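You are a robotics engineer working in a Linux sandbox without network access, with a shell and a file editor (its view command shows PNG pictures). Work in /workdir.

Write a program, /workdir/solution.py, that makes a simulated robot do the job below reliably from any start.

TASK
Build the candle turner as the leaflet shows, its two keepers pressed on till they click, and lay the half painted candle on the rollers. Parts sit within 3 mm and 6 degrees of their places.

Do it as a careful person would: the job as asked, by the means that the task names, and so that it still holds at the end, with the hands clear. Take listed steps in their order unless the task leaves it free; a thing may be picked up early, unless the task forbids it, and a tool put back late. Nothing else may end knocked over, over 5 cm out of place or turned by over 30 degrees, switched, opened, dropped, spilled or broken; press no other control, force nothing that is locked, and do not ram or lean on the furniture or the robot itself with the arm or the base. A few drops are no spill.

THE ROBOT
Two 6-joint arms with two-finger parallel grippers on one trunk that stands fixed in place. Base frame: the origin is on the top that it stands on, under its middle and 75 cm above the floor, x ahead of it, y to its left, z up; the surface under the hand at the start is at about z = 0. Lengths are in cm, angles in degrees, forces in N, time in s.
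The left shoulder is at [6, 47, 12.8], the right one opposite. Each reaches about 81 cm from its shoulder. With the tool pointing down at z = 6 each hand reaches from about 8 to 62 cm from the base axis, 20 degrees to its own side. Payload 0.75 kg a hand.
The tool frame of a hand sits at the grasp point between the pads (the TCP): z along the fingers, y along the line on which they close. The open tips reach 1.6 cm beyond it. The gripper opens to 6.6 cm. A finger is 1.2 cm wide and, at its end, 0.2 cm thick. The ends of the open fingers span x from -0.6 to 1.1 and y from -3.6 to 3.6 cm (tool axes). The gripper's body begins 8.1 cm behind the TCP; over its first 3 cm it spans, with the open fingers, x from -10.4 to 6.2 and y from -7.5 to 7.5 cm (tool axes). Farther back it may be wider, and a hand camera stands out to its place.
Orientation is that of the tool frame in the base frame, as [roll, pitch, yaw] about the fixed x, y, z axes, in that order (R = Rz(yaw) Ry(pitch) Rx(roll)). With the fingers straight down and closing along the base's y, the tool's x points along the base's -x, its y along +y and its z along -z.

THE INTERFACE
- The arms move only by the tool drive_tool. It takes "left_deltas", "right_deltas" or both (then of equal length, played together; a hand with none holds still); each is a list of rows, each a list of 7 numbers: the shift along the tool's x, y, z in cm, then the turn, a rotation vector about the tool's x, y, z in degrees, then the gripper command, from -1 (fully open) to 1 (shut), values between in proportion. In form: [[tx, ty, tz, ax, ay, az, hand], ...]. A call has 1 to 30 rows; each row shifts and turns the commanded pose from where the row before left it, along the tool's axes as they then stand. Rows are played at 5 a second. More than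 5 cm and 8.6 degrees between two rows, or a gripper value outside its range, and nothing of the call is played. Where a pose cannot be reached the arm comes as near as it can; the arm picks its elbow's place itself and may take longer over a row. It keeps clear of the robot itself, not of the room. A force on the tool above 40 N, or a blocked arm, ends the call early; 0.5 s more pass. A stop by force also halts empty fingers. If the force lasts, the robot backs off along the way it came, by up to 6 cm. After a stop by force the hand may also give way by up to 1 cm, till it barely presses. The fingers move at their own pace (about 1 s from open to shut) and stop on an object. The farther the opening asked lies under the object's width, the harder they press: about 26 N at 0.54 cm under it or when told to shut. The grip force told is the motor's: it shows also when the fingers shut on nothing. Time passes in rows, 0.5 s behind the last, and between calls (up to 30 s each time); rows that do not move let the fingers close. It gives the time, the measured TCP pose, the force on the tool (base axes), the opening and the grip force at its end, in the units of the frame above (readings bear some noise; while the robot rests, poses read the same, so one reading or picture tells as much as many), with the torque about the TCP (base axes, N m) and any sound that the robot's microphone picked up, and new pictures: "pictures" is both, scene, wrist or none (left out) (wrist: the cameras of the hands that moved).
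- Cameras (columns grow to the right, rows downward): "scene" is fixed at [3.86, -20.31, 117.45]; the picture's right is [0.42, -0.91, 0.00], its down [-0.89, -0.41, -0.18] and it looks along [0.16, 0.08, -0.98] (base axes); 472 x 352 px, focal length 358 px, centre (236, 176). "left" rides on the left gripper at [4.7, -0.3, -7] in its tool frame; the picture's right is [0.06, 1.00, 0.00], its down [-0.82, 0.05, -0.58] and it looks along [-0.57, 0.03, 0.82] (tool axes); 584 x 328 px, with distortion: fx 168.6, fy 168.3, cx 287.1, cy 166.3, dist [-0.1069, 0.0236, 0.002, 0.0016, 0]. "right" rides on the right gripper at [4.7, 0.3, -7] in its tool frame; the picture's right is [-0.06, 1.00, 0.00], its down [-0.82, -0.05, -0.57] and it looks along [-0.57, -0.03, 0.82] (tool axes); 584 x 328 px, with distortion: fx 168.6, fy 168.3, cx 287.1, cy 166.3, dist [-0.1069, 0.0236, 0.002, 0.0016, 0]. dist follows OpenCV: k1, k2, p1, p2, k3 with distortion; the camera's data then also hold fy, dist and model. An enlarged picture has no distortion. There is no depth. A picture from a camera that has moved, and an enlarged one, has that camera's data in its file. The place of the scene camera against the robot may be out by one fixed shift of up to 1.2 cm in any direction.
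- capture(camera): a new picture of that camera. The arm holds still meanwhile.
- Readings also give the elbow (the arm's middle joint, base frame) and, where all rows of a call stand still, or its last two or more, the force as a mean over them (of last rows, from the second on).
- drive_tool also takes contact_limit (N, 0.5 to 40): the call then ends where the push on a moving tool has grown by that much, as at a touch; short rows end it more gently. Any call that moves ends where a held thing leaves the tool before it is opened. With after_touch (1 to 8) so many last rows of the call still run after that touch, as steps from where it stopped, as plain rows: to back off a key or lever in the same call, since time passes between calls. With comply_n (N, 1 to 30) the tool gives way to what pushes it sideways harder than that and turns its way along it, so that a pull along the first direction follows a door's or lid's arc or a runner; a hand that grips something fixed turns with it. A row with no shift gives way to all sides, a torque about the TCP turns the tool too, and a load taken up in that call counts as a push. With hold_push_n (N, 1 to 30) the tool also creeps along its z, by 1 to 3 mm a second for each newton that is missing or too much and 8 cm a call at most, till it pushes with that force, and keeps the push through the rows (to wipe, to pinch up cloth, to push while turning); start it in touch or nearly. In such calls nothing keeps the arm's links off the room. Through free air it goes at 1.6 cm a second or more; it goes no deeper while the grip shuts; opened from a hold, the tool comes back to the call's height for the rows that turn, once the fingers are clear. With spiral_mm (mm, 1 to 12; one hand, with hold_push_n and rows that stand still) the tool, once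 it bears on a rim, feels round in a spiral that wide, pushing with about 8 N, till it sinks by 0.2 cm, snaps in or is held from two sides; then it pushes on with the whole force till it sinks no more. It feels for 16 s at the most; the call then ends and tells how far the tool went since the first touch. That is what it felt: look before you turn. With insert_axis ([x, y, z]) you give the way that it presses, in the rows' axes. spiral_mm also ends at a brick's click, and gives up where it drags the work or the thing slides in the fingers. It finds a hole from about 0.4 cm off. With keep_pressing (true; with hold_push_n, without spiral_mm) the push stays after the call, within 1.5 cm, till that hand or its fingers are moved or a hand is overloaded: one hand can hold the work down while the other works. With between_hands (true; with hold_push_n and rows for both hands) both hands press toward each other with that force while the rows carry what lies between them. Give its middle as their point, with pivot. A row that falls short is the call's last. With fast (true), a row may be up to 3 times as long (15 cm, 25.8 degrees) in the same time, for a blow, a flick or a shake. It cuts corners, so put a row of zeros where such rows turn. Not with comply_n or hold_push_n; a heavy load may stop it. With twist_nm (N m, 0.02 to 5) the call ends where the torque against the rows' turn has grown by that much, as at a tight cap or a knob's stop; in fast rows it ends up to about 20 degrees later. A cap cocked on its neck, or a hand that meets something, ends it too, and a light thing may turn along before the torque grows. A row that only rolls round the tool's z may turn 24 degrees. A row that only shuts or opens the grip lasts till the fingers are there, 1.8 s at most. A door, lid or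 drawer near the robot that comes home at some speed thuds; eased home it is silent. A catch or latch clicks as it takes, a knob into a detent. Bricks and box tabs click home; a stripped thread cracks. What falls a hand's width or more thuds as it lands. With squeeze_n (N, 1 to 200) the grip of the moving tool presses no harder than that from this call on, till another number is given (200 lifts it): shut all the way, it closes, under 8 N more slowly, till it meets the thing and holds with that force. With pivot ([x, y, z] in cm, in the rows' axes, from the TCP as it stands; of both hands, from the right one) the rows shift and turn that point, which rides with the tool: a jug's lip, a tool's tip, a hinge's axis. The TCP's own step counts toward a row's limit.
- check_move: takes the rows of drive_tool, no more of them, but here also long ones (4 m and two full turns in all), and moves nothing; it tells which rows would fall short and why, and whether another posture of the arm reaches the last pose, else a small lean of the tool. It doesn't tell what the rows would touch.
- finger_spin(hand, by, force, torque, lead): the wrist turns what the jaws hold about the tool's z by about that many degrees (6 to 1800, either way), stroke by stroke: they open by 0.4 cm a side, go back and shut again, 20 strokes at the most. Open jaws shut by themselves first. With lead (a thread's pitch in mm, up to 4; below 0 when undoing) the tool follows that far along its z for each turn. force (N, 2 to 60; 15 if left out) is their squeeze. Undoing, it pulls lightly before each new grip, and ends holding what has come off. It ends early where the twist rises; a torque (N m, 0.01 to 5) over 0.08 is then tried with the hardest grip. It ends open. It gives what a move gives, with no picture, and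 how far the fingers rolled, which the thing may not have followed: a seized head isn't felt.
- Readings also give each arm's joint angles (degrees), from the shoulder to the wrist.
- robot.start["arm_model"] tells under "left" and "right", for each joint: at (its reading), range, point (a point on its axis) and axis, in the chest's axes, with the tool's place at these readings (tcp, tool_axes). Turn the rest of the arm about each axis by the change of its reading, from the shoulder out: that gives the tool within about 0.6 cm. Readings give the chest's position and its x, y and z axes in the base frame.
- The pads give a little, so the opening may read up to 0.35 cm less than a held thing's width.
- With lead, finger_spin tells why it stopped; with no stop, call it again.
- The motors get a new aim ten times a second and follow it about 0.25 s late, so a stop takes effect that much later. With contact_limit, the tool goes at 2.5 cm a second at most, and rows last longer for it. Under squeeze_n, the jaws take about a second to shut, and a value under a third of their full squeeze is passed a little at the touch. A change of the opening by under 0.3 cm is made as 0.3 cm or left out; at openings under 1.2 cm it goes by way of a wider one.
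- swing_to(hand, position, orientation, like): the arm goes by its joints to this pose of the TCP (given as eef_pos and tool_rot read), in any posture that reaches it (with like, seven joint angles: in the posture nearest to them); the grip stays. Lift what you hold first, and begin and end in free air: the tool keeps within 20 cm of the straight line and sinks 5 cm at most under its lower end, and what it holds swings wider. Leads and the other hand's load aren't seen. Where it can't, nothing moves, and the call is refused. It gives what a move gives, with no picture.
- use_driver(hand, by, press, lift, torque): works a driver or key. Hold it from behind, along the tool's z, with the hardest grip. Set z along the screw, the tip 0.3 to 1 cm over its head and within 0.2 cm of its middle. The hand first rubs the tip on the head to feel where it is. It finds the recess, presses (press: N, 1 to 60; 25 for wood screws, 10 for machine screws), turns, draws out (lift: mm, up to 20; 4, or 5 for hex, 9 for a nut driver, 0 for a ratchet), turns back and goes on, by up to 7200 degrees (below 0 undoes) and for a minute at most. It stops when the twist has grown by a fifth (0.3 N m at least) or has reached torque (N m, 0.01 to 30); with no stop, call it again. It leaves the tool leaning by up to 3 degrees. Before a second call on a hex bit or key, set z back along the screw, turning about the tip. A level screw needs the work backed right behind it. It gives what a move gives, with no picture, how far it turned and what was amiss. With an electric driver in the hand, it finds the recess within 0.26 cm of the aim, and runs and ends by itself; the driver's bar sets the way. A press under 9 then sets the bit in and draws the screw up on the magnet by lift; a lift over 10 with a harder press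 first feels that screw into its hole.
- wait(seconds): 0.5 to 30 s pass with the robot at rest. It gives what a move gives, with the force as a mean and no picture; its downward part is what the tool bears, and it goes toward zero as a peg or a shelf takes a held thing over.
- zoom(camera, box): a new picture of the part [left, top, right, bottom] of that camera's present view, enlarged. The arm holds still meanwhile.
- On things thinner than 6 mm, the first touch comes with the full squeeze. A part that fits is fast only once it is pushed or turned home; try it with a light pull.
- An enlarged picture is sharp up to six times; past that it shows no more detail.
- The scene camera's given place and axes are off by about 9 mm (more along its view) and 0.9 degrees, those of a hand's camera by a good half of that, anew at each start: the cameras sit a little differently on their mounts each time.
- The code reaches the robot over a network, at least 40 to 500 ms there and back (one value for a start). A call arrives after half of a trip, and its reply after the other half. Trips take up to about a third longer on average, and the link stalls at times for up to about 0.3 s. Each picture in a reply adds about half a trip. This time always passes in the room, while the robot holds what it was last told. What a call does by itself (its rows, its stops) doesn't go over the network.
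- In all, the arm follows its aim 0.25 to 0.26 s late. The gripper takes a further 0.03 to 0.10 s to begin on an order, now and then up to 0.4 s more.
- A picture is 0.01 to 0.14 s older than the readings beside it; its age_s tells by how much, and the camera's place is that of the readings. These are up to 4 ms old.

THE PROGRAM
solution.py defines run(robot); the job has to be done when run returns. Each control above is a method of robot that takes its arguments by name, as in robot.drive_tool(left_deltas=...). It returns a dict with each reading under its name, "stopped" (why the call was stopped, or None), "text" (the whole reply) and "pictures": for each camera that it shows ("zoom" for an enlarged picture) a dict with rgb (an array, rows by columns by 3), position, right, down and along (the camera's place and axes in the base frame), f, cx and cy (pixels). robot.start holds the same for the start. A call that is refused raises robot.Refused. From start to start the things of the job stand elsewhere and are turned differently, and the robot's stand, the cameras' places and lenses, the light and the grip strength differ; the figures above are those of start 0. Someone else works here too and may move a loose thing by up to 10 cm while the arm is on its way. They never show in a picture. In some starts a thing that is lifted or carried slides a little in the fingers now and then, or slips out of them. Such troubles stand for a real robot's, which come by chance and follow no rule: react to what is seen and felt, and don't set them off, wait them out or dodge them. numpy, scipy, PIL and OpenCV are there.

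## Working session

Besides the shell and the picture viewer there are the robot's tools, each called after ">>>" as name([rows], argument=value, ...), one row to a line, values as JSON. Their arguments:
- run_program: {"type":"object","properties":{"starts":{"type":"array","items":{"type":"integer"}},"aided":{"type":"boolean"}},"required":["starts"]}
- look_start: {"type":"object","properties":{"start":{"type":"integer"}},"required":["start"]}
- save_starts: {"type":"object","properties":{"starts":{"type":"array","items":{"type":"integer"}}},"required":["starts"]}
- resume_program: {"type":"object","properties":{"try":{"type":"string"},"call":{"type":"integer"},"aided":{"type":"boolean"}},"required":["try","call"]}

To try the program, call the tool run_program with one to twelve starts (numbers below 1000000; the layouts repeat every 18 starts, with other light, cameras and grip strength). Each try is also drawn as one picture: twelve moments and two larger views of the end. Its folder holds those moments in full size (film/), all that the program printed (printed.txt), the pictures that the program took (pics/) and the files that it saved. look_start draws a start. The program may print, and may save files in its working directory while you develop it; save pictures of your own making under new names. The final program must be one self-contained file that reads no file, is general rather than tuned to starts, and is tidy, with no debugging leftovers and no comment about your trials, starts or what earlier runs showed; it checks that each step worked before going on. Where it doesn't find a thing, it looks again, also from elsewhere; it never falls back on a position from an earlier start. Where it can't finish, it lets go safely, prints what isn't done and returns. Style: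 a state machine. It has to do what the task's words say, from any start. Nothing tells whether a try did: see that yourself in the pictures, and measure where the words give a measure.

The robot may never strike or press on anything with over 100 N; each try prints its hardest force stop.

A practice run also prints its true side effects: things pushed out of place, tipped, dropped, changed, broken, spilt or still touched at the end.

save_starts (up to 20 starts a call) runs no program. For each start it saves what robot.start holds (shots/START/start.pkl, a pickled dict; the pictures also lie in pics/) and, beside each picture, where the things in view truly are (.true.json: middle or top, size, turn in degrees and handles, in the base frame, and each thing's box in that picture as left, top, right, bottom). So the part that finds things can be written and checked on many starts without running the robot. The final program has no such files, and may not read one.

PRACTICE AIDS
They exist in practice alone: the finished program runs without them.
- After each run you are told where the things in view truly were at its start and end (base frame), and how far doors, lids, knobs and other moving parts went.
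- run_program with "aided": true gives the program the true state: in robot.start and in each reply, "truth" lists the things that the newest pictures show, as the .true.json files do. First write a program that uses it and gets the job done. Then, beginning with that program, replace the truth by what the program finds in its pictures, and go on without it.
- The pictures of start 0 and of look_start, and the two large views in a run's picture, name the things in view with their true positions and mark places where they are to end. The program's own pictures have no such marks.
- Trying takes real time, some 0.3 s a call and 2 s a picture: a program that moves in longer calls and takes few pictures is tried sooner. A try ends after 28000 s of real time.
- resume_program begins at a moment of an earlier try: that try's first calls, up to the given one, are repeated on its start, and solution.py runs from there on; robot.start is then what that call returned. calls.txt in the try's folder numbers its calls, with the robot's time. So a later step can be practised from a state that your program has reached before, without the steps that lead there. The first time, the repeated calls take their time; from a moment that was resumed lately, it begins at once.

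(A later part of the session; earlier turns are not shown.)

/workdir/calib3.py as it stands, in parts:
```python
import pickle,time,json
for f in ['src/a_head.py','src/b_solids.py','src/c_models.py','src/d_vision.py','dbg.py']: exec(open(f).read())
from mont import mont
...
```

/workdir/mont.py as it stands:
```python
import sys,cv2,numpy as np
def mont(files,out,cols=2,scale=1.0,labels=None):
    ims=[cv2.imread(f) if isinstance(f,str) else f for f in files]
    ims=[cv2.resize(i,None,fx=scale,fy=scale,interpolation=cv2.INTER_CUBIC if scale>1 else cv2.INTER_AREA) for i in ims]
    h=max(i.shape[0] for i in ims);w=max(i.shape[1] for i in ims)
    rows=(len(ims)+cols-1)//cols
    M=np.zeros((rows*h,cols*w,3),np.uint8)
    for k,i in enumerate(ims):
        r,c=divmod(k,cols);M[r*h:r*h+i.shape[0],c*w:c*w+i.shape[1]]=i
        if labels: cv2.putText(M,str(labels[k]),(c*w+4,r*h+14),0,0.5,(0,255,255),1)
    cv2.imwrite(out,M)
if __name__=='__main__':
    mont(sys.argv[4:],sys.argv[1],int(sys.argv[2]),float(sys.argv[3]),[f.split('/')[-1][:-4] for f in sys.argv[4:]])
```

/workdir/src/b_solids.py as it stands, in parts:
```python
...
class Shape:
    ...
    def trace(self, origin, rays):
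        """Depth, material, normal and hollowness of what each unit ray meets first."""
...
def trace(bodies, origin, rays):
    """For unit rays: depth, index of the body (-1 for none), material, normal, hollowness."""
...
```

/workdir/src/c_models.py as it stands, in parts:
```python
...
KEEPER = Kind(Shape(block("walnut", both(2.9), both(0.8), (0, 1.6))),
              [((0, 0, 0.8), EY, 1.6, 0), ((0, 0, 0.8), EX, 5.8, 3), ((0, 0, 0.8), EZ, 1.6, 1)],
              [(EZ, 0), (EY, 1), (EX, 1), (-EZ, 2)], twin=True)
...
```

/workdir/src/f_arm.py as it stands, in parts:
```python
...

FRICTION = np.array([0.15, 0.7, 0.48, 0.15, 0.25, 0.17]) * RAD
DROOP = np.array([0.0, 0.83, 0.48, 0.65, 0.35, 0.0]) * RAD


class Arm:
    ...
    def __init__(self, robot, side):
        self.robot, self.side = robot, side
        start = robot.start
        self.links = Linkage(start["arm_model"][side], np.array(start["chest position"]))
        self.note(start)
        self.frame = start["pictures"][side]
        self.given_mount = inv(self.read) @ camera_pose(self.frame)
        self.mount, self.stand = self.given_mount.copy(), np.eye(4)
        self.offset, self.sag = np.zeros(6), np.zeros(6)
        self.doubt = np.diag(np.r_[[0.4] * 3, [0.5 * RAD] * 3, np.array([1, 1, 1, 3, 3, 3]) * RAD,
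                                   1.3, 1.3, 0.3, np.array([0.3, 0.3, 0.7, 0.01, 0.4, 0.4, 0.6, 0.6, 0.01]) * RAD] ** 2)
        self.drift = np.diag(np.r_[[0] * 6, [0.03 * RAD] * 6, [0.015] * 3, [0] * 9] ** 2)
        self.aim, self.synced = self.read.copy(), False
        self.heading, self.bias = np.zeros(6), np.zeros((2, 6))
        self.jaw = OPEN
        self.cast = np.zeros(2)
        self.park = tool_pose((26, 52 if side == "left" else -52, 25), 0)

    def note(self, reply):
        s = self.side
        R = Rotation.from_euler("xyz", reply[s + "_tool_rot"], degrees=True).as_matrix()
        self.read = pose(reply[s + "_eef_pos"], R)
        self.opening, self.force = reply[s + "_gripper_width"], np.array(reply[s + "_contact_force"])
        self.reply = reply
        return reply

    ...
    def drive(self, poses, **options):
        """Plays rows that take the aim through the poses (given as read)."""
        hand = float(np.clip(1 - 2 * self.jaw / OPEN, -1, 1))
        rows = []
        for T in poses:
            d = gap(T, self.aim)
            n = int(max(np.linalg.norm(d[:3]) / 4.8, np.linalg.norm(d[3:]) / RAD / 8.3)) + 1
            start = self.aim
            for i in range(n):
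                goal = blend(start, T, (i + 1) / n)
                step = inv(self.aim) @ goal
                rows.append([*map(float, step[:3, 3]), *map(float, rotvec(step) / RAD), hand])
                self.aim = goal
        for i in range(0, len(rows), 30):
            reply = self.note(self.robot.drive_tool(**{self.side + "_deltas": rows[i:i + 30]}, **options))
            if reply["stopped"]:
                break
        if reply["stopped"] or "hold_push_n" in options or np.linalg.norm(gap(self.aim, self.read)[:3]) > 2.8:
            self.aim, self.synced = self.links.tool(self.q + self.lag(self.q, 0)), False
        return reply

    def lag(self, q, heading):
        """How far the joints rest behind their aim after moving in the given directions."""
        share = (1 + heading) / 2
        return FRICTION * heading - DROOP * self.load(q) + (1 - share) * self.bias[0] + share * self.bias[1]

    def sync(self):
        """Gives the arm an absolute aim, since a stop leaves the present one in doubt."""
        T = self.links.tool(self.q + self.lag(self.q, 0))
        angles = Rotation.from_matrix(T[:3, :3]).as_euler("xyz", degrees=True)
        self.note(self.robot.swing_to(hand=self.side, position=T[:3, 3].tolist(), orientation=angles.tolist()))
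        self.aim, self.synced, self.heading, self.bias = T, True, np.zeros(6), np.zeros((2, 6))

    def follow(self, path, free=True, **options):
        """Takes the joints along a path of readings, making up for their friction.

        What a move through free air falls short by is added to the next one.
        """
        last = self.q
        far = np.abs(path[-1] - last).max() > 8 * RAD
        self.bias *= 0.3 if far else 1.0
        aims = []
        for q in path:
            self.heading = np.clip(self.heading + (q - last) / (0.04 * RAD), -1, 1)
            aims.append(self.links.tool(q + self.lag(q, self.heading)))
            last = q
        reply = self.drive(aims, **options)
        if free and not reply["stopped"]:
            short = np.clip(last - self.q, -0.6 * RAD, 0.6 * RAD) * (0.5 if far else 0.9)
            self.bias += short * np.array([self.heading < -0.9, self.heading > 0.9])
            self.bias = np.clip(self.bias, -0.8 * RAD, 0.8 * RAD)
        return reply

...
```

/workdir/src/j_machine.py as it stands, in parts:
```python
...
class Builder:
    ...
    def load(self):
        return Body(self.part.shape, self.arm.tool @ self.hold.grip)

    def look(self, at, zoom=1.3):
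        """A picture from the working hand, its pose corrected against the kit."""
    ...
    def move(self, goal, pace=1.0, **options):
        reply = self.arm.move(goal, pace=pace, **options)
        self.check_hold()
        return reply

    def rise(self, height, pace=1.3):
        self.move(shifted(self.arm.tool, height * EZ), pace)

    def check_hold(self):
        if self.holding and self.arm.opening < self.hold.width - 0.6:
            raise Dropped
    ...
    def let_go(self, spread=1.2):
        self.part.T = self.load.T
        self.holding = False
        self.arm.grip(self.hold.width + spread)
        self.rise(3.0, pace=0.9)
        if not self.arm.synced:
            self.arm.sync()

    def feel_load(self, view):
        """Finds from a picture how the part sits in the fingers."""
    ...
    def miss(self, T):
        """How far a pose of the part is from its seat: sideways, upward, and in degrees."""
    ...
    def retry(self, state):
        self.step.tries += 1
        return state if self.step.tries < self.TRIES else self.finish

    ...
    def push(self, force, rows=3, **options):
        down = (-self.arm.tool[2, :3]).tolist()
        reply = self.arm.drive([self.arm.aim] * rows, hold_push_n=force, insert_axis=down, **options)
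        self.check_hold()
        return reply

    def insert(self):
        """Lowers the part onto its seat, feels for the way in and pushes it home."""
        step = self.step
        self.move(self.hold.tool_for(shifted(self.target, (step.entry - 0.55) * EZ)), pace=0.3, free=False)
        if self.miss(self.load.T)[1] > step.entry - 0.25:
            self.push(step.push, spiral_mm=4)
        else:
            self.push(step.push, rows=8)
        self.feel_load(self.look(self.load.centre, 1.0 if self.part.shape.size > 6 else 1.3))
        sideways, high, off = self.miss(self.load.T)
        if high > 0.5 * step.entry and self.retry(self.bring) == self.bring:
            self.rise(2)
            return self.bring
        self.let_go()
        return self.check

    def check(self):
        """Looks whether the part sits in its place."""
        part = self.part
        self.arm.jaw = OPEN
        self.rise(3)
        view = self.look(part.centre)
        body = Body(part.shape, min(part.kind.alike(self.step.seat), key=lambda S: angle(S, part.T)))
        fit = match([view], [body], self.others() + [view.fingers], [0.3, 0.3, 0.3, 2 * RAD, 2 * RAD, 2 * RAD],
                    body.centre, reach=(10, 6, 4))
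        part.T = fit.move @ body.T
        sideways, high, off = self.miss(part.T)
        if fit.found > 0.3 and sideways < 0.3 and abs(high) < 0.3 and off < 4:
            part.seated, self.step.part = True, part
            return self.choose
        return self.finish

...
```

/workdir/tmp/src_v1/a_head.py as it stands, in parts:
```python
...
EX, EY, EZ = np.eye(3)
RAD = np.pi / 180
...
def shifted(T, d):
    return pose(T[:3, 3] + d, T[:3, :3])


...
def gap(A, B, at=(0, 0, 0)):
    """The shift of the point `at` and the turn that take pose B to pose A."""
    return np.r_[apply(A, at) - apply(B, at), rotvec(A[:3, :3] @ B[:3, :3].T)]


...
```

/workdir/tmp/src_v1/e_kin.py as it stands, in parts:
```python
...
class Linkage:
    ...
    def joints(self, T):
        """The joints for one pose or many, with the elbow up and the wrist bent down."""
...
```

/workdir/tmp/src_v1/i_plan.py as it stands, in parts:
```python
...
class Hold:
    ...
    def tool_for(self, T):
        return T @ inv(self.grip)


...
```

```bash
cd /workdir && python3 - <<'EOF'
p='src/f_arm.py';s=open(p).read()
s=s.replace('''FRICTION = np.array([0.15, 0.7, 0.48, 0.15, 0.25, 0.17]) * RAD
DROOP = np.array([0.0, 0.83, 0.48, 0.65, 0.35, 0.0]) * RAD
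''','''# By how much each joint trails its aim: through friction, friction under load, and the load itself.
FRICTION = np.array([0.15, 0.08, 0.44, 0.13, 0.2, 0.18]) * RAD
LOAD_FRICTION = np.array([0.0, 0.6, 0.0, 0.0, 0.0, 0.0]) * RAD
DROOP = np.array([0.0, 0.94, 0.47, 0.45, 0.45, 0.0]) * RAD
''')
s=s.replace('''        share = (1 + heading) / 2
        return FRICTION * heading - DROOP * self.load(q) + (1 - share) * self.bias[0] + share * self.bias[1]''','''        share, load = (1 + heading) / 2, self.load(q)
        friction = (FRICTION + LOAD_FRICTION * np.abs(load)) * heading
        return friction - DROOP * load + (1 - share) * self.bias[0] + share * self.bias[1]''')
s=s.replace('''        if reply["stopped"] or "hold_push_n" in options or np.linalg.norm(gap(self.aim, self.read)[:3]) > 2.8:''','''        astray = np.abs(self.links.joints(self.aim) - self.q).max() > 7 * RAD
        if reply["stopped"] or "hold_push_n" in options or astray:''')
s=s.replace("(0.5 if far else 0.9)","(0.4 if far else 0.7)")
s=s.replace('''        self.reply = reply
        return reply''','''        self.clicked = self.clicked or "heard: " in reply["text"] and any(w in reply["text"] for w in ("snap", "click"))
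        return reply''')
s=s.replace('''        self.note(start)
''','''        self.clicked = False
        self.note(start)
''')
open(p,'w').write(s)
p='src/c_models.py';s=open(p).read()
s=s.replace("[((0, 0, 0.8), EY, 1.6, 0), ((0, 0, 0.8), EX, 5.8, 3)","[((0, 0, 0.9), EY, 1.6, 0), ((0, 0, 0.9), EX, 5.8, 3)")
open(p,'w').write(s)
p='src/j_machine.py';s=open(p).read()
s=s.replace('''        self.move(shifted(self.arm.tool, height * EZ), pace)
''','''        self.move(shifted(self.arm.tool, height * EZ), pace)
        if not self.arm.synced:
            self.arm.sync()
''')
s=s.replace('''        self.rise(3.0, pace=0.9)
        if not self.arm.synced:
            self.arm.sync()
''','''        self.rise(3.0, pace=0.9)
''')
a=s.index("    def insert(self):");b=s.index("    def check(self):")
s=s[:a]+'''    def down_to(self, height, pace=0.3, free=False):
        """Lowers the part toward a height over its target and tells how high it has stayed."""
        self.move(self.hold.tool_for(shifted(self.target, height * EZ)), pace=pace, free=free)
        return gap(self.load.T, self.target, self.part.shape.centre)[2]

    def insert(self):
        """Lowers the part onto its seat, feels for the way in and pushes it home."""
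        step = self.step
        self.arm.clicked = False
        self.down_to(step.entry + 0.15, free=True)
        if self.down_to(step.entry - 0.55) > step.entry - 0.25:
            if self.step.tries == 0:
                self.feel_load(self.look(self.load.centre, 1.3))
                self.rise(1.5)
                return self.retry(self.bring)
            self.push(8, spiral_mm=4)
        for depth in (0, 0.15, 0.3, 0.45, 0.6, 0.75, 0.9) if step.click else (0.2,):
            if self.arm.clicked or self.down_to(-depth) < -0.25:
                break
        self.feel_load(self.look(self.load.centre, 1.0 if self.part.shape.size > 6 else 1.3))
        sideways, high, off = self.miss(self.load.T)
        if high > 0.5 * step.entry and self.retry(self.bring) == self.bring:
            self.rise(2)
            return self.bring
        self.let_go(0.8)
        return self.check

'''+s[b:]
s=s.replace("sideways < 0.3 and abs(high) < 0.3","sideways < 0.45 and abs(high) < 0.3")
open(p,'w').write(s)
EOF
./build.sh dev
```

```text
(no output)
```

>>> run_program(starts=[0,2,4])

```text
start 0: the program ran to its end; ended at 347 s after 231 calls; force stops 0; side effects: none; picture: runs/015_start0/film.png
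truly, at the start (base frame, cm): end post middle [38.0, 1.0, 4.4], turned -90.0 degrees; end post middle [38.0, -34.0, 4.4], turned -90.0 degrees; plain roller middle [29.0, 7.5, 3.0], turned -180.0 degrees; drive roller middle [23.0, 7.1, 3.0], turned 2.0 degrees; hand rest middle [12.1, -28.9, 1.5], turned -79.0 degrees; half painted candle middle [29.0, -41.1, 2.8], turned 0.0 degrees; lacquer pot middle [11.4, -6.9, 1.8], turned -60.0 degrees; axle keeper middle [32.5, 8.0, 1.7], turned -8.0 degrees; axle keeper middle [46.0, -47.0, 1.7], turned -15.0 degrees; tea towel middle [37.2, 45.0, 0.3], its own corners [[48.6, 61.7, 0.1], [48.1, 61.5, 0.3], [48.2, 60.9, 0.4], [48.2, 60.4, 0.6]], 26% lying open; turner base middle [33.0, -16.5, 2.6], turned -90.0 degrees
truly, at the end (base frame, cm): end post middle [34.5, -8.0, 5.0], turned -90.0 degrees; end post middle [34.5, -25.0, 5.0], turned -90.0 degrees; plain roller middle [35.6, -16.5, 6.6], turned -180.0 degrees; drive roller middle [33.4, -17.4, 6.6], turned 0.0 degrees; hand rest middle [29.0, -14.1, 4.2], turned -90.0 degrees; half painted candle middle [34.5, -16.7, 8.2], turned 0.0 degrees; lacquer pot middle [29.0, -25.3, 3.3], turned -136.0 degrees; axle keeper middle [34.5, -7.9, 8.6], turned -90.0 degrees; axle keeper middle [34.5, -25.0, 8.5], turned -89.0 degrees; tea towel middle [37.2, 45.0, 0.3], its own corners [[48.6, 61.7, 0.1], [48.1, 61.5, 0.3], [48.2, 60.9, 0.4], [48.2, 60.4, 0.6]], 26% lying open; turner base middle [33.0, -16.5, 2.6], turned -90.0 degrees; turner kit board middle [33.5, -16.5, 1.5], turned -90.0 degrees
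retries ['right keeper:bring', 'left keeper:bring']

start 2: the program ran to its end; ended at 158 s after 99 calls; force stops 0; side effects: none; picture: runs/015_start2/film.png
truly, at the start (base frame, cm): end post middle [43.0, 6.0, 4.4], turned -90.0 degrees; end post middle [43.0, -29.0, 4.4], turned -90.0 degrees; plain roller middle [34.0, 12.5, 3.0], turned -180.0 degrees; drive roller middle [28.0, 12.1, 3.0], turned 2.0 degrees; hand rest middle [11.3, -2.5, 1.5], turned 123.0 degrees; half painted candle middle [34.0, -36.1, 2.8], turned 0.0 degrees; lacquer pot middle [26.0, -2.9, 2.7], turned -64.0 degrees; axle keeper middle [45.9, 19.6, 1.7], turned 121.0 degrees; axle keeper middle [41.4, -41.4, 1.7], turned 93.0 degrees; turner base middle [38.0, -11.5, 2.6], turned -90.0 degrees; turner kit board middle [38.5, -11.5, 1.5], turned -90.0 degrees; turner leaflet middle [67.0, -11.5, 13.3], turned -90.0 degrees
truly, at the end (base frame, cm): end post middle [39.1, -2.9, 5.5], turned 91.0 degrees; end post middle [39.5, -19.9, 5.0], turned -90.0 degrees; plain roller middle [34.1, 12.5, 3.0], turned -180.0 degrees; drive roller middle [27.9, 12.1, 3.0], turned 0.0 degrees; hand rest middle [11.3, -2.5, 1.5], turned 123.0 degrees; half painted candle middle [34.0, -36.1, 2.8], turned 0.0 degrees; lacquer pot middle [26.0, -2.9, 2.7], turned -64.0 degrees; axle keeper middle [45.9, 19.6, 1.7], turned 121.0 degrees; axle keeper middle [41.4, -41.4, 1.7], turned 93.0 degrees; tea towel middle [42.1, 50.0, 0.3], its own corners [[53.6, 66.7, 0.1], [53.1, 66.5, 0.3], [53.2, 65.9, 0.4], [53.2, 65.4, 0.6]], 26% lying open
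Not done: left post
Not done: drive roller
Not done: plain roller
Not done: right keeper
Not done: left keeper
Not done: hand rest
Not done: lacquer pot
Not done: candle
retries ['left post:bring']

start 4: the program ran to its end; ended at 77 s after 53 calls; force stops 0; side effects: none; picture: runs/015_start4/film.png
truly, at the start (base frame, cm): end post middle [43.0, 1.0, 4.4], turned -90.0 degrees; end post middle [43.0, -34.0, 4.4], turned -90.0 degrees; plain roller middle [34.0, 7.5, 3.0], turned -180.0 degrees; drive roller middle [28.0, 7.1, 3.0], turned 2.0 degrees; hand rest middle [24.0, -19.7, 2.4], turned -135.0 degrees; half painted candle middle [34.0, -41.1, 2.8], turned 0.0 degrees; lacquer pot middle [23.3, -4.3, 2.7], turned -70.0 degrees; axle keeper middle [41.2, 10.7, 1.7], turned 139.0 degrees; axle keeper middle [52.5, -40.6, 1.7], turned 160.0 degrees; turner base middle [38.0, -16.5, 2.6], turned -90.0 degrees; turner kit board middle [38.5, -16.5, 1.5], turned -90.0 degrees; turner leaflet middle [67.0, -16.5, 13.3], turned -90.0 degrees
truly, at the end (base frame, cm): end post middle [43.0, 1.0, 4.4], turned -90.0 degrees; end post middle [39.7, -24.9, 5.5], turned -90.0 degrees; plain roller middle [34.1, 7.5, 3.0], turned -180.0 degrees; drive roller middle [28.0, 7.1, 3.0], turned 0.0 degrees; hand rest middle [24.0, -19.7, 2.4], turned -135.0 degrees; half painted candle middle [34.0, -41.1, 2.8], turned 0.0 degrees; lacquer pot middle [23.3, -4.3, 2.7], turned -70.0 degrees; axle keeper middle [41.2, 10.7, 1.7], turned 139.0 degrees; axle keeper middle [52.5, -40.6, 1.7], turned 160.0 degrees; tea towel middle [42.2, 45.0, 0.3], its own corners [[53.6, 61.7, 0.1], [53.1, 61.5, 0.3], [53.2, 60.9, 0.4], [53.2, 60.4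, 0.6]], 26% lying open; turner base middle [38.1, -16.4, 2.6], turned -90.0 degrees; turner kit board middle [38.5, -16.5, 1.5], turned -90.0 degrees
Not done: right post
Not done: left post
Not done: drive roller
Not done: plain roller
Not done: right keeper
Not done: left keeper
Not done: hand rest
Not done: lacquer pot
Not done: candle
retries ['right post:bring']
```

```bash
cd /workdir && cat > tr.sh <<'EOF'
#!/bin/bash
# tr.sh RUN FROM_PATTERN [LINES]
grep -v " cal " runs/$1/trace.txt | grep -A${3:-25} -m1 -- "$2" | cut -c1-230 | sed 's/  */ /g; s/\[ /[/g; s/ \]/]/g'
EOF
chmod +x tr.sh; ./tr.sh 015_start0 "== bring right keeper" 38; echo; ./tr.sh 015_start4 "== bring right post" 50
```

```text
108 158 == bring right keeper 
109 163 move r [1.6 -8.4 12.9] [-0.1 0.1 0.02] [0. -0.2 0.2] w1.52 [7. 6. 0.]
110 164 move r [1.6 -8.4 11.6] [-0.09 0.14 -0.03] [0. -0.2 0.2] w1.52 [1. 1. 4.]
111 164 load 0.79 [0.07 -0.02 -0.05] [0.1 1.1 -0.2] vs target [-0.15 0.1 2.02] [-0.1 0.9 0.3]
112 166 move r [1.8 -8.6 10.8] [0.05 -0.15 -0.] [-0.4 0.2 -0.4] w1.52 [1. 1. 4.]
113 166 load 0.83 [-0. 0.01 0.] [0.2 -0.1 0.3] vs target [0.07 -0.19 1.23] [-0.5 0.1 -0.7]
113 166 == insert right keeper 
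114 168 move r [1.8 -8.4 10.4] [0.01 0.05 -0.07] [-0. -0.1 -0.3] w1.52 [3. 1. 3.]
115 170 move r [1.9 -8.4 10.2] [0.1 0.15 0.42] [0.3 -0.3 -0.] w1.52 [2. 2. 12.]
116 170 load 0.73 [0.01 -0. -0.] [-0. 1.5 -0.2] vs target [0.11 0.12 0.69] [0.3 1.2 0.1]
117 172 move r [2. -8.4 11.8] [0.08 0.03 0.04] [-0. -0. 0.1] w1.52 [1. 1. -5.]
117 172 == bring right keeper tries 1
118 173 move r [1.8 -8.5 13.3] [0.07 -0.02 0.06] [0.4 -0. 0.2] w1.52 [8. 6. 2.]
119 174 move r [1.8 -8.5 12.9] [0.05 -0.01 0.07] [-0.1 -0.3 0.] w1.52 [1. 0. 4.]
120 175 move r [1.9 -8.5 11.5] [0.15 -0.04 -0.05] [-0.1 -0. -0.2] w1.52 [2. 1. 4.]
121 175 load 0.83 [-0.01 0.01 0.01] [0.1 -0. 0.1] vs target [0.16 -0.06 1.95] [-0.2 -0.1 -0.3]
122 177 move r [1.8 -8.5 10.9] [0.05 0.04 0.1] [0.1 0.1 -0.1] w1.52 [1. 0. 4.]
123 177 load 0.82 [-0. -0. 0.] [-0.1 -0. -0.1] vs target [0.01 0. 1.31] [0.1 -0. -0.]
123 177 == insert right keeper tries 1
124 179 move r [1.6 -8.4 10.5] [-0.14 0.13 -0.02] [0.2 -0.1 -0.1] w1.52 [1. 0. 4.]
125 180 move r [1.7 -8.3 10.2] [-0.07 0.2 0.43] [0.5 -0.3 -0.] w1.52 [-2. 2. 14.]
126 187 ! the right tool went since the first touch: [0.22, 0.04, -0.71] | heard: snap | stopped in row 3 (right hand): it sank and bears again, or is held from two sides; the commanded pose is now the measured one
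127 187 load 0.71 [0.01 0.01 -0.03] [0.3 1.1 -0.1] vs target [0.13 0.22 0.02] [-0.5 1.1 0.6]
127 187 miss 0.27 0.02 1.3 fit 0.75
128 189 grip w2.44 0.1
129 190 move r [1.8 -8.3 12.3] [-0.03 -0.08 -0.2] [-0.2 0.1 0.2] w2.44 [0. 0. -6.]
130 191 == check right keeper tries 1
131 193 move r [1.9 -8.3 15.4] [0.06 -0. 0.05] [-0. -0.1 0.1] w6.55 [0. 1. -5.]
132 193 miss 0.07 0.06 2.1 fit 0.84
132 193 == choose right keeper tries 1
132 193 == prepare left keeper 
132 193 plan right [-0.55 24.51 0.88] r[-0. 0. 82.] tilt 15 w1.6 open 3.4 seat
132 193 == approach left keeper 
133 198 move r [-0.7 24.7 10.3] [-0.12 0.15 0.15] [-0. -0. -0.] w6.55 [-4. -8. 1.]
134 198 refine 0.97 [0.06 0.01 -0.07] [-0.4 -0.1 0.3] [-0.49 24.52 0.82] r[-1. 0. 82.]
135 200 move r [-0.4 24.6 5.7] [0.09 0.03 0.17] [0.3 -0.1 0.2] w3.36 [1. 4. 3.]
136 200 refine 0.98 [-0.01 0.03 -0.03] [0.5 0. 0.2] [-0.49 24.56 0.79] r[-0. 0. 82.]
137 202 move r [-0.4 24.4 2.9] [0.08 -0.15 -0.16] [-0.4 -0.1 -0.3] w3.36 [2. 4. 4.]
137 202 == grasp left keeper 

 28 39 == bring right post 
 29 41 move r [1.8 -8.5 10.6] [-0.01 0. 0.01] [0.1 -0.1 -0.2] w1.28 [-8. -6. -3.]
 30 42 move r [1.8 -8.5 9.3] [-0.03 0.01 -0.06] [0.1 0. 0.2] w1.28 [1. 1. 4.]
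 31 42 load 0.59 [0.11 -0.02 -0.09] [-0.1 1. -0.1] vs target [-0.2 0.01 2.43] [0.2 1. 0.3]
 32 44 move r [1.9 -8.4 8.4] [-0.01 0.04 -0.12] [-0.1 0.1 0.3] w1.28 [2. 2. 3.]
 33 44 load 0.61 [0.04 -0.01 -0.04] [0.2 0.3 0.] vs target [-0.07 0.02 1.59] [-0.3 0.4 0.3]
 33 44 == insert right post 
 34 45 move r [1.9 -8.4 8.2] [-0.02 0.05 0.05] [-0.1 0.1 -0.2] w1.28 [8. 6. -1.]
 35 47 move r [1.9 -8.5 8.] [0.04 0.03 0.56] [0.1 -0.1 0.1] w1.28 [-0. -0. 15.]
 36 47 load 0.60 [0.01 0.01 -0.01] [0.5 0.1 0.] vs target [0.05 0.02 1.22] [-0.3 -0. 0.]
 37 48 move r [2. -8.4 9.6] [0.06 0.03 0.1] [0.1 0. -0.2] w1.28 [0. 1. -6.]
 37 48 == bring right post tries 1
 38 49 move r [2. -8.5 10.5] [0.07 0.02 -0.01] [-0.2 -0.1 -0.1] w1.28 [1. 1. -6.]
 39 50 move r [1.9 -8.5 9.2] [-0.03 -0. 0.04] [0.1 -0.1 -0.] w1.28 [0. 0. 4.]
 40 50 load 0.56 [0.15 -0.03 -0.21] [0.8 1.1 -0.2] vs target [-0.22 -0.08 2.63] [-0.7 1. 0.2]
 41 52 move r [2. -8.5 8.2] [-0.01 0.01 -0.03] [0.2 0.4 -0.3] w1.28 [2. 1. 4.]
 42 52 load 0.55 [0. 0.01 0.09] [-0.4 0.8 0.3] vs target [-0.07 0.06 1.56] [0.7 1.2 -0.6]
 42 52 == insert right post tries 1
 43 54 move r [2. -8.5 8.1] [-0.02 0.02 0.09] [-0. 0.1 -0.2] w1.28 [9. 6. -2.]
 44 55 move r [2.1 -8.5 7.9] [0.06 0.01 0.56] [0.2 -0.5 0.3] w1.28 [-2. -1. 14.]
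 45 65 ! the right tool went since the first touch: [-0.35, -0.06, -0.54] | stopped in row 3 (right hand): it sank and bears again, or is held from two sides; the commanded pose is now the measured one
 46 66 move r [1.8 -8.4 7.3] [-0.26 0.09 0.75] [0.2 -0.2 0.4] w1.28 [-17. -9. 19.]
 47 66 load 0.50 [-0.04 0.03 -0.02] [0.3 -3.1 0.5] vs target [-0. 0.11 0.58] [-0.1 -3.3 -0.2]
 47 66 miss 0.23 0.57 3.3 fit 0.51
 48 69 grip w2.18 0.0
 49 70 move r [1.8 -8.4 10.] [-0.01 0.03 -0.23] [-0.2 0.4 0.4] w2.18 [2. 0. -6.]
 50 71 == check right post tries 1
 51 73 move r [1.8 -8.4 13.1] [0.07 0. 0.02] [-0. 0.1 -0.1] w6.59 [1. 1. -5.]
 52 73 miss 0.15 0.41 2.2 fit 0.62
 52 73 == finish right post tries 1
 53 76 move r [-12.5 -35. 25.] [-0.02 0.13 0.07] [-0. -0.3 0.2] w6.59 [6. -0. 2.]
```

```bash
cd /workdir && ls runs/015_start4/ov* | tr '\n' ' '; ./tr.sh 015_start4 "== approach right post" 12; python3 mont.py tmp/m.png 2 1 runs/015_start4/ov025_refine.jpg runs/015_start4/ov031_load.jpg runs/015_start4/ov036_load.jpg runs/015_start4/ov047_load.jpg
```

```text
runs/015_start4/ov023_refine.jpg runs/015_start4/ov025_refine.jpg runs/015_start4/ov031_load.jpg runs/015_start4/ov033_load.jpg runs/015_start4/ov036_load.jpg runs/015_start4/ov040_load.jpg runs/015_start4/ov042_load.jpg runs/015_start4/ov047_load.jpg  14 10 == approach right post 
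 15 24 move r [-6. -9.9 16.1] [-0.03 0.07 0.1] [-0.2 -0. 0.1] w6.59 [-5. -5. -1.]
 18 27 move r [-3.1 2. 14.] [-0.05 0.05 0.04] [0.1 -0.1 -0.1] w6.59 [-6. -7. -0.]
 20 30 move r [-2.1 -6. 13.] [-0.09 0.02 -0.03] [0.1 -0.1 0.1] w6.59 [2. 2. 2.]
 22 32 move r [5.5 -17.5 13.5] [0.13 0.04 0.06] [0. -0.2 -0.] w6.59 [-5. -2. -0.]
 23 32 refine 0.91 [0.04 0.02 -0.] [0.7 -0.7 1.] [5.09 -17.5 0.92] r[0. -1. 0.]
 24 34 move r [5.3 -17.5 9.] [-0.03 -0. 0.03] [-0.1 0.2 -0.2] w3.20 [1. -1. 3.]
 25 34 refine 0.86 [0. -0.01 -0.04] [-0.1 1. -0.2] [5.03 -17.51 0.88] r[-0. -0. -0.]
 26 36 move r [5.3 -17.5 6.4] [-0.06 -0.03 0.02] [0.1 0.1 -0.] w3.20 [0. 0. 4.]
 26 36 == grasp right post 
 27 38 grip w1.28 31.0
 28 39 move r [5.3 -17.6 8.8] [0.03 -0.03 0.03] [-0. -0. 0.] w1.28 [1. 1. -7.]
 28 39 == bring right post 
```

View /workdir/tmp/m.png

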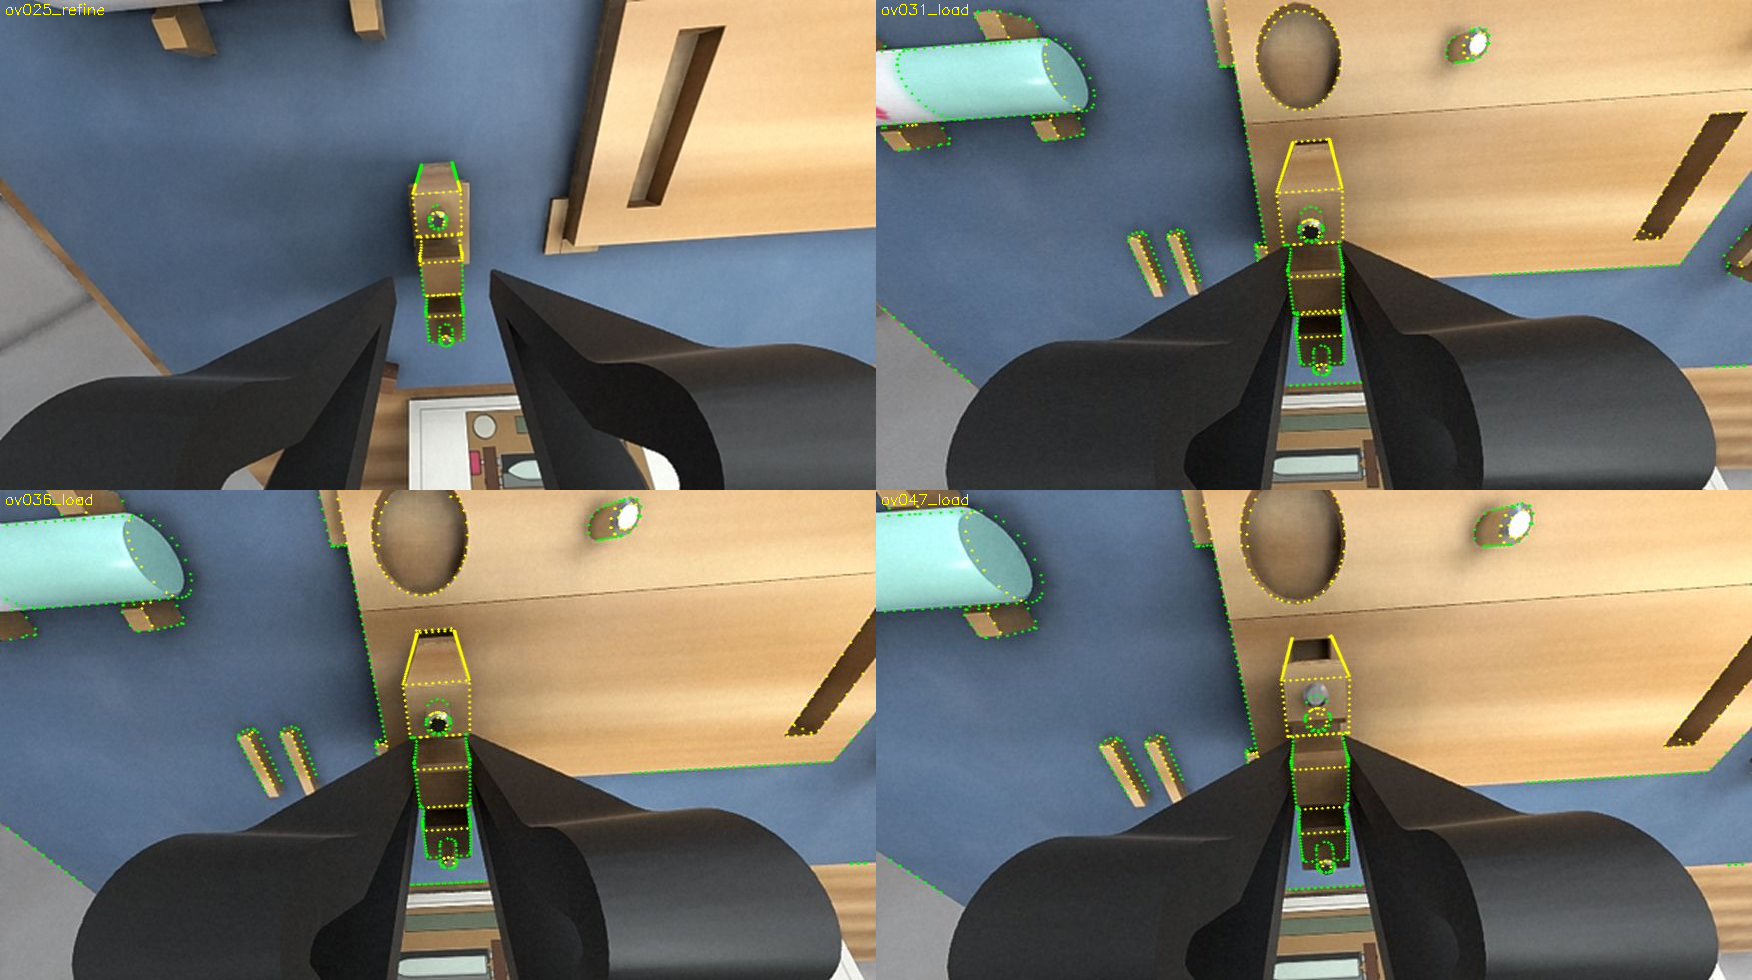

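```bash
cd /workdir && ./tr.sh 015_start0 "== bring left keeper" 135 | grep -v "== \(grasp\|approach\|choose\|prepare\)" | awk '$3!="move" || $1<162 || ($1>=174 && $1<=181) || ($1>=197&&$1<=202) || $1>=220' | cut -c1-190
```

```text
139 206 == bring left keeper 
140 210 move r [1.5 8.6 12.9] [0.14 0.11 0.11] [0.2 -0.2 0.] w1.52 [7. 12. 0.]
141 212 move r [1.4 8.4 11.4] [0.04 -0.09 -0.13] [-0.2 -0.2 -0.3] w1.52 [1. 0. 3.]
142 212 load 0.90 [-0.05 0.01 0.04] [0.1 -0.7 0.3] vs target [0.04 -0.1 1.83] [-0.1 -0.8 -0.4]
143 214 move r [1.2 8.5 10.7] [-0.05 -0.04 -0.07] [-0.2 0. 0.1] w1.52 [-1. -0. 4.]
144 214 load 0.87 [-0. 0. 0.] [0. -0.2 -0.1] vs target [-0.04 -0.08 1.17] [-0.2 -0.2 0.2]
144 214 == insert left keeper 
145 215 move r [1.3 8.6 10.5] [0.02 0.08 0.01] [0.2 0.1 0.1] w1.52 [-1. 1. 3.]
146 217 move r [1.4 8.6 10.2] [0.06 0.08 0.38] [0.2 -0.1 0.2] w1.52 [-1. -1. 5.]
147 217 load 0.77 [-0. -0. -0.08] [-0.1 -0.7 0.1] vs target [0.05 0.06 0.73] [0.4 -0.9 0.1]
148 219 move r [1.4 8.6 11.8] [0. 0.1 0.07] [0. 0.1 -0.] w1.52 [0. 1. -5.]
148 219 == bring left keeper tries 1
149 220 move r [1.3 8.7 13.2] [-0.03 0.2 -0.07] [0. -0.3 0.3] w1.52 [-5. -7. -3.]
150 221 move r [1.4 8.5 12.8] [0.08 -0.01 -0.02] [0.1 0.2 -0.] w1.52 [1. 3. 3.]
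151 222 move r [1.3 8.5 11.7] [-0.01 0.05 0.23] [0. 0.3 -0.1] w1.52 [1. 1. 3.]
152 222 load 0.90 [0.01 -0. 0.06] [0.1 0.6 -0.] vs target [0.02 0.04 2.12] [-0. 0.8 -0.1]
153 224 move r [1.2 8.5 10.6] [-0.07 -0.02 -0.16] [-0.2 -0.1 0.3] w1.52 [2. 3. 3.]
154 224 load 0.84 [-0.01 0. 0.] [-0.1 -0.2 -0.] vs target [-0.07 -0.04 1.06] [-0.1 -0.2 0.3]
154 224 == insert left keeper tries 1
155 226 move r [1.2 8.5 10.6] [-0.07 -0.03 0.08] [0.1 -0.1 -0.2] w1.52 [-4. -5. -1.]
156 228 move r [1.3 8.5 9.9] [0.03 0.02 0.12] [0.2 -0. -0.1] w1.52 [-0. 1. 3.]
157 229 move r [1.4 8.5 9.6] [0.09 -0.01 0.05] [0.1 -0.1 -0.2] w1.52 [0. 2. 5.]
158 230 move r [1.4 8.6 9.6] [0.11 0.11 0.19] [0.5 -0.4 0.1] w1.52 [3. 7. 9.]
159 231 move r [1.4 8.5 9.6] [0.1 0.04 0.34] [0.3 -0.4 0.3] w1.52 [0. 1. 8.]
160 232 move r [1.4 8.5 9.6] [0.1 0.04 0.49] [0.3 -0.5 0.2] w1.52 [2. 2. 8.]
161 234 move r [1.4 8.6 9.6] [0.16 0.14 0.64] [0.8 -0.8 0.4] w1.52 [4. 7. 12.]
164 238 load 0.72 [-0.01 -0. -0.18] [-0.1 -1.7 -0.1] vs target [0.15 0.15 0.24] [1.1 -2.5 0.2]
164 238 miss 0.18 0.24 2.8 fit 0.73
165 241 grip w2.42 0.0
166 243 == check left keeper tries 1
168 244 miss 0.09 0.10 0.9 fit 0.89
168 244 plan right [-21.04 -12.17 -0.03] r[2. 0. 12.] tilt 0 w2.2 open 4.0 seat
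170 250 refine 1.00 [0.06 -0.31 -0.02] [-1.9 -0.7 -0.1] [-20.96 -12.53 -0.05] r[-0. -0. 11.]
172 252 refine 0.97 [-0.06 0.11 -0.07] [0. 0.1 -0.1] [-21.03 -12.42 -0.12] r[-0. -0. 11.]
174 256 grip w2.14 25.8
175 258 move r [-21.2 -12. 4.9] [-0.03 0.04 -0.05] [-0.1 0.1 0.2] w2.14 [2. 0. -7.]
175 258 == bring hand rest 
176 262 move r [-4. 2.9 13.9] [-0.04 0.01 0.05] [-0.3 0.2 0.2] w2.14 [-6. -8. -2.]
177 264 move r [-3.9 2.8 9.2] [0.08 -0.04 -0.1] [-0.1 0.1 0.2] w2.14 [1. 1. 4.]
178 265 move r [-4. 2.9 8.1] [0.01 0.04 0.12] [-0.1 0.1 -0.2] w2.14 [1. 1. 3.]
179 265 load 0.92 [-0.06 0.01 0.09] [0.1 -1.2 -0.3] vs target [0.02 0.15 2.82] [1.1 -0. 0.]
180 267 move r [-3.9 2.8 7.2] [0.06 -0.02 -0.12] [0.2 -0.3 -0.] w2.14 [1. 0. 4.]
181 267 load 0.96 [-0.04 0. 0.01] [0. 0.3 0.1] vs target [0.07 0.05 1.9] [-0.1 -0.4 -0.1]
181 267 == insert hand rest 
185 272 load 0.93 [-0.04 -0. -0.01] [-0. -0.1 0.1] vs target [-0.04 0.06 -0.1] [0.2 -0. -0.1]
185 272 miss 0.06 -0.10 0.2 fit 0.93
186 275 grip w3.04 0.0
187 276 == check hand rest 
189 278 miss 0.05 -0.15 0.2 fit 0.90
189 278 plan right [-21.68 9.57 0.01] r[0. -0. 0.] tilt 0 w3.0 open 4.8 seat
191 281 refine 0.91 [-0. 0.01 0.01] [0.2 0. -0.] [-21.69 9.58 0.02] r[0. -0. -0.]
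193 284 refine 1.00 [-0.05 0.03 -0.1] [0.4 0.5 -0.1] [-21.75 9.63 -0.08] r[1. 0. -0.]
195 288 grip w2.92 25.8
196 290 == bring lacquer pot 
197 295 move r [-3.4 -8.7 14.9] [0.23 0.05 0.04] [0.1 -0.3 0.1] w2.92 [5. 4. -1.]
198 297 move r [-3.6 -8.7 8.6] [0.08 0.01 0.11] [-0. -0.1 -0.2] w2.90 [2. 0. 3.]
199 298 move r [-3.8 -8.6 7.1] [-0.16 0.12 -0.08] [-0.1 0.2 0.2] w2.90 [-0. -0. 2.]
200 298 load 0.83 [0.03 0.02 0.] [0.3 -0.2 0.] vs target [-0.14 0.1 2.29] [-0.2 -0. 0.1]
201 300 move r [-3.6 -8.8 6.6] [0.04 -0.09 0.09] [-0.2 -0. 0.] w2.90 [1. 2. 4.]
202 300 load 0.82 [0. 0.01 -0.01] [-0.1 -0. 0.] vs target [0.06 -0.11 1.7] [-0. -0.1 -0.]
202 300 == insert lacquer pot 
206 306 load 0.81 [0.01 0.01 -0.02] [-0.1 0.2 -0.] vs target [0.05 -0. -0.11] [0.2 -0. -0.1]
206 306 miss 0.05 -0.11 0.2 fit 0.80
207 308 grip w3.80 0.1
208 310 == check lacquer pot 
210 312 miss 0.03 -0.14 0.9 fit 0.93
210 312 plan right [-4.08 -24.53 2.74] r[-1. 0. -0.] tilt 0 w2.2 open 4.0 seat
212 317 refine 0.90 [0.04 0.05 0.03] [-1.6 0. 0.2] [-4.04 -24.47 2.77] r[-2. -0. 0.]
214 319 refine 0.90 [-0.01 -0.04 0.02] [0.7 0. -0.] [-4.05 -24.51 2.79] r[-1. 0. -0.]
216 323 grip w2.05 26.2
217 324 == bring candle 
220 331 move r [1.5 0.7 11.6] [0.01 -0.07 -0.1] [-0.1 -0. -0.] w2.05 [0. 1. 3.]
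221 331 load 0.86 [0.05 0.02 -0.05] [0. -0.6 0.2] vs target [-0. -0.11 2.36] [0.5 -0.1 -0.3]
222 333 move r [1.6 0.8 10.9] [0.1 -0.02 0.06] [0.1 -0.1 -0.] w2.05 [1. 1. 4.]
223 333 load 0.82 [0. 0. -0.01] [0. 0.1 -0.] vs target [0.1 -0.01 1.69] [0.1 -0.1 -0.]
223 333 == lay candle 
224 336 move r [1.6 0.9 9.8] [0.09 0.05 -0.04] [0. -0.1 0.1] w2.05 [1. 1. 4.]
225 337 move r [1.6 1. 9.2] [0.05 0.11 -0.04] [-0.2 0.1 -0.] w2.05 [-0. -1. 3.]
226 337 load 0.92 [0.01 -0. -0.01] [-0. 0. -0.] vs target [0.04 0.13 0.02] [-0.2 0. -0.1]
226 337 miss 0.14 0.02 0.2 fit 0.92
227 339 grip w2.85 0.2
228 341 move r [1.4 1.2 12.4] [-0.05 0.16 0.23] [0.3 -0.4 0.1] w2.85 [1. 0. -6.]
228 341 == check candle 
229 342 move r [1.5 1.2 15.4] [0.05 0.07 0.06] [-0.2 0.1 0.] w6.55 [0. 1. -6.]
230 342 miss 0.12 -0.02 1.3 fit 0.95
230 342 == finish 
231 347 move r [-6.9 -35.9 25.] [-0.12 0.03 0.13] [-0. -0.4 0.2] w6.55 [6. -1. 3.]
```

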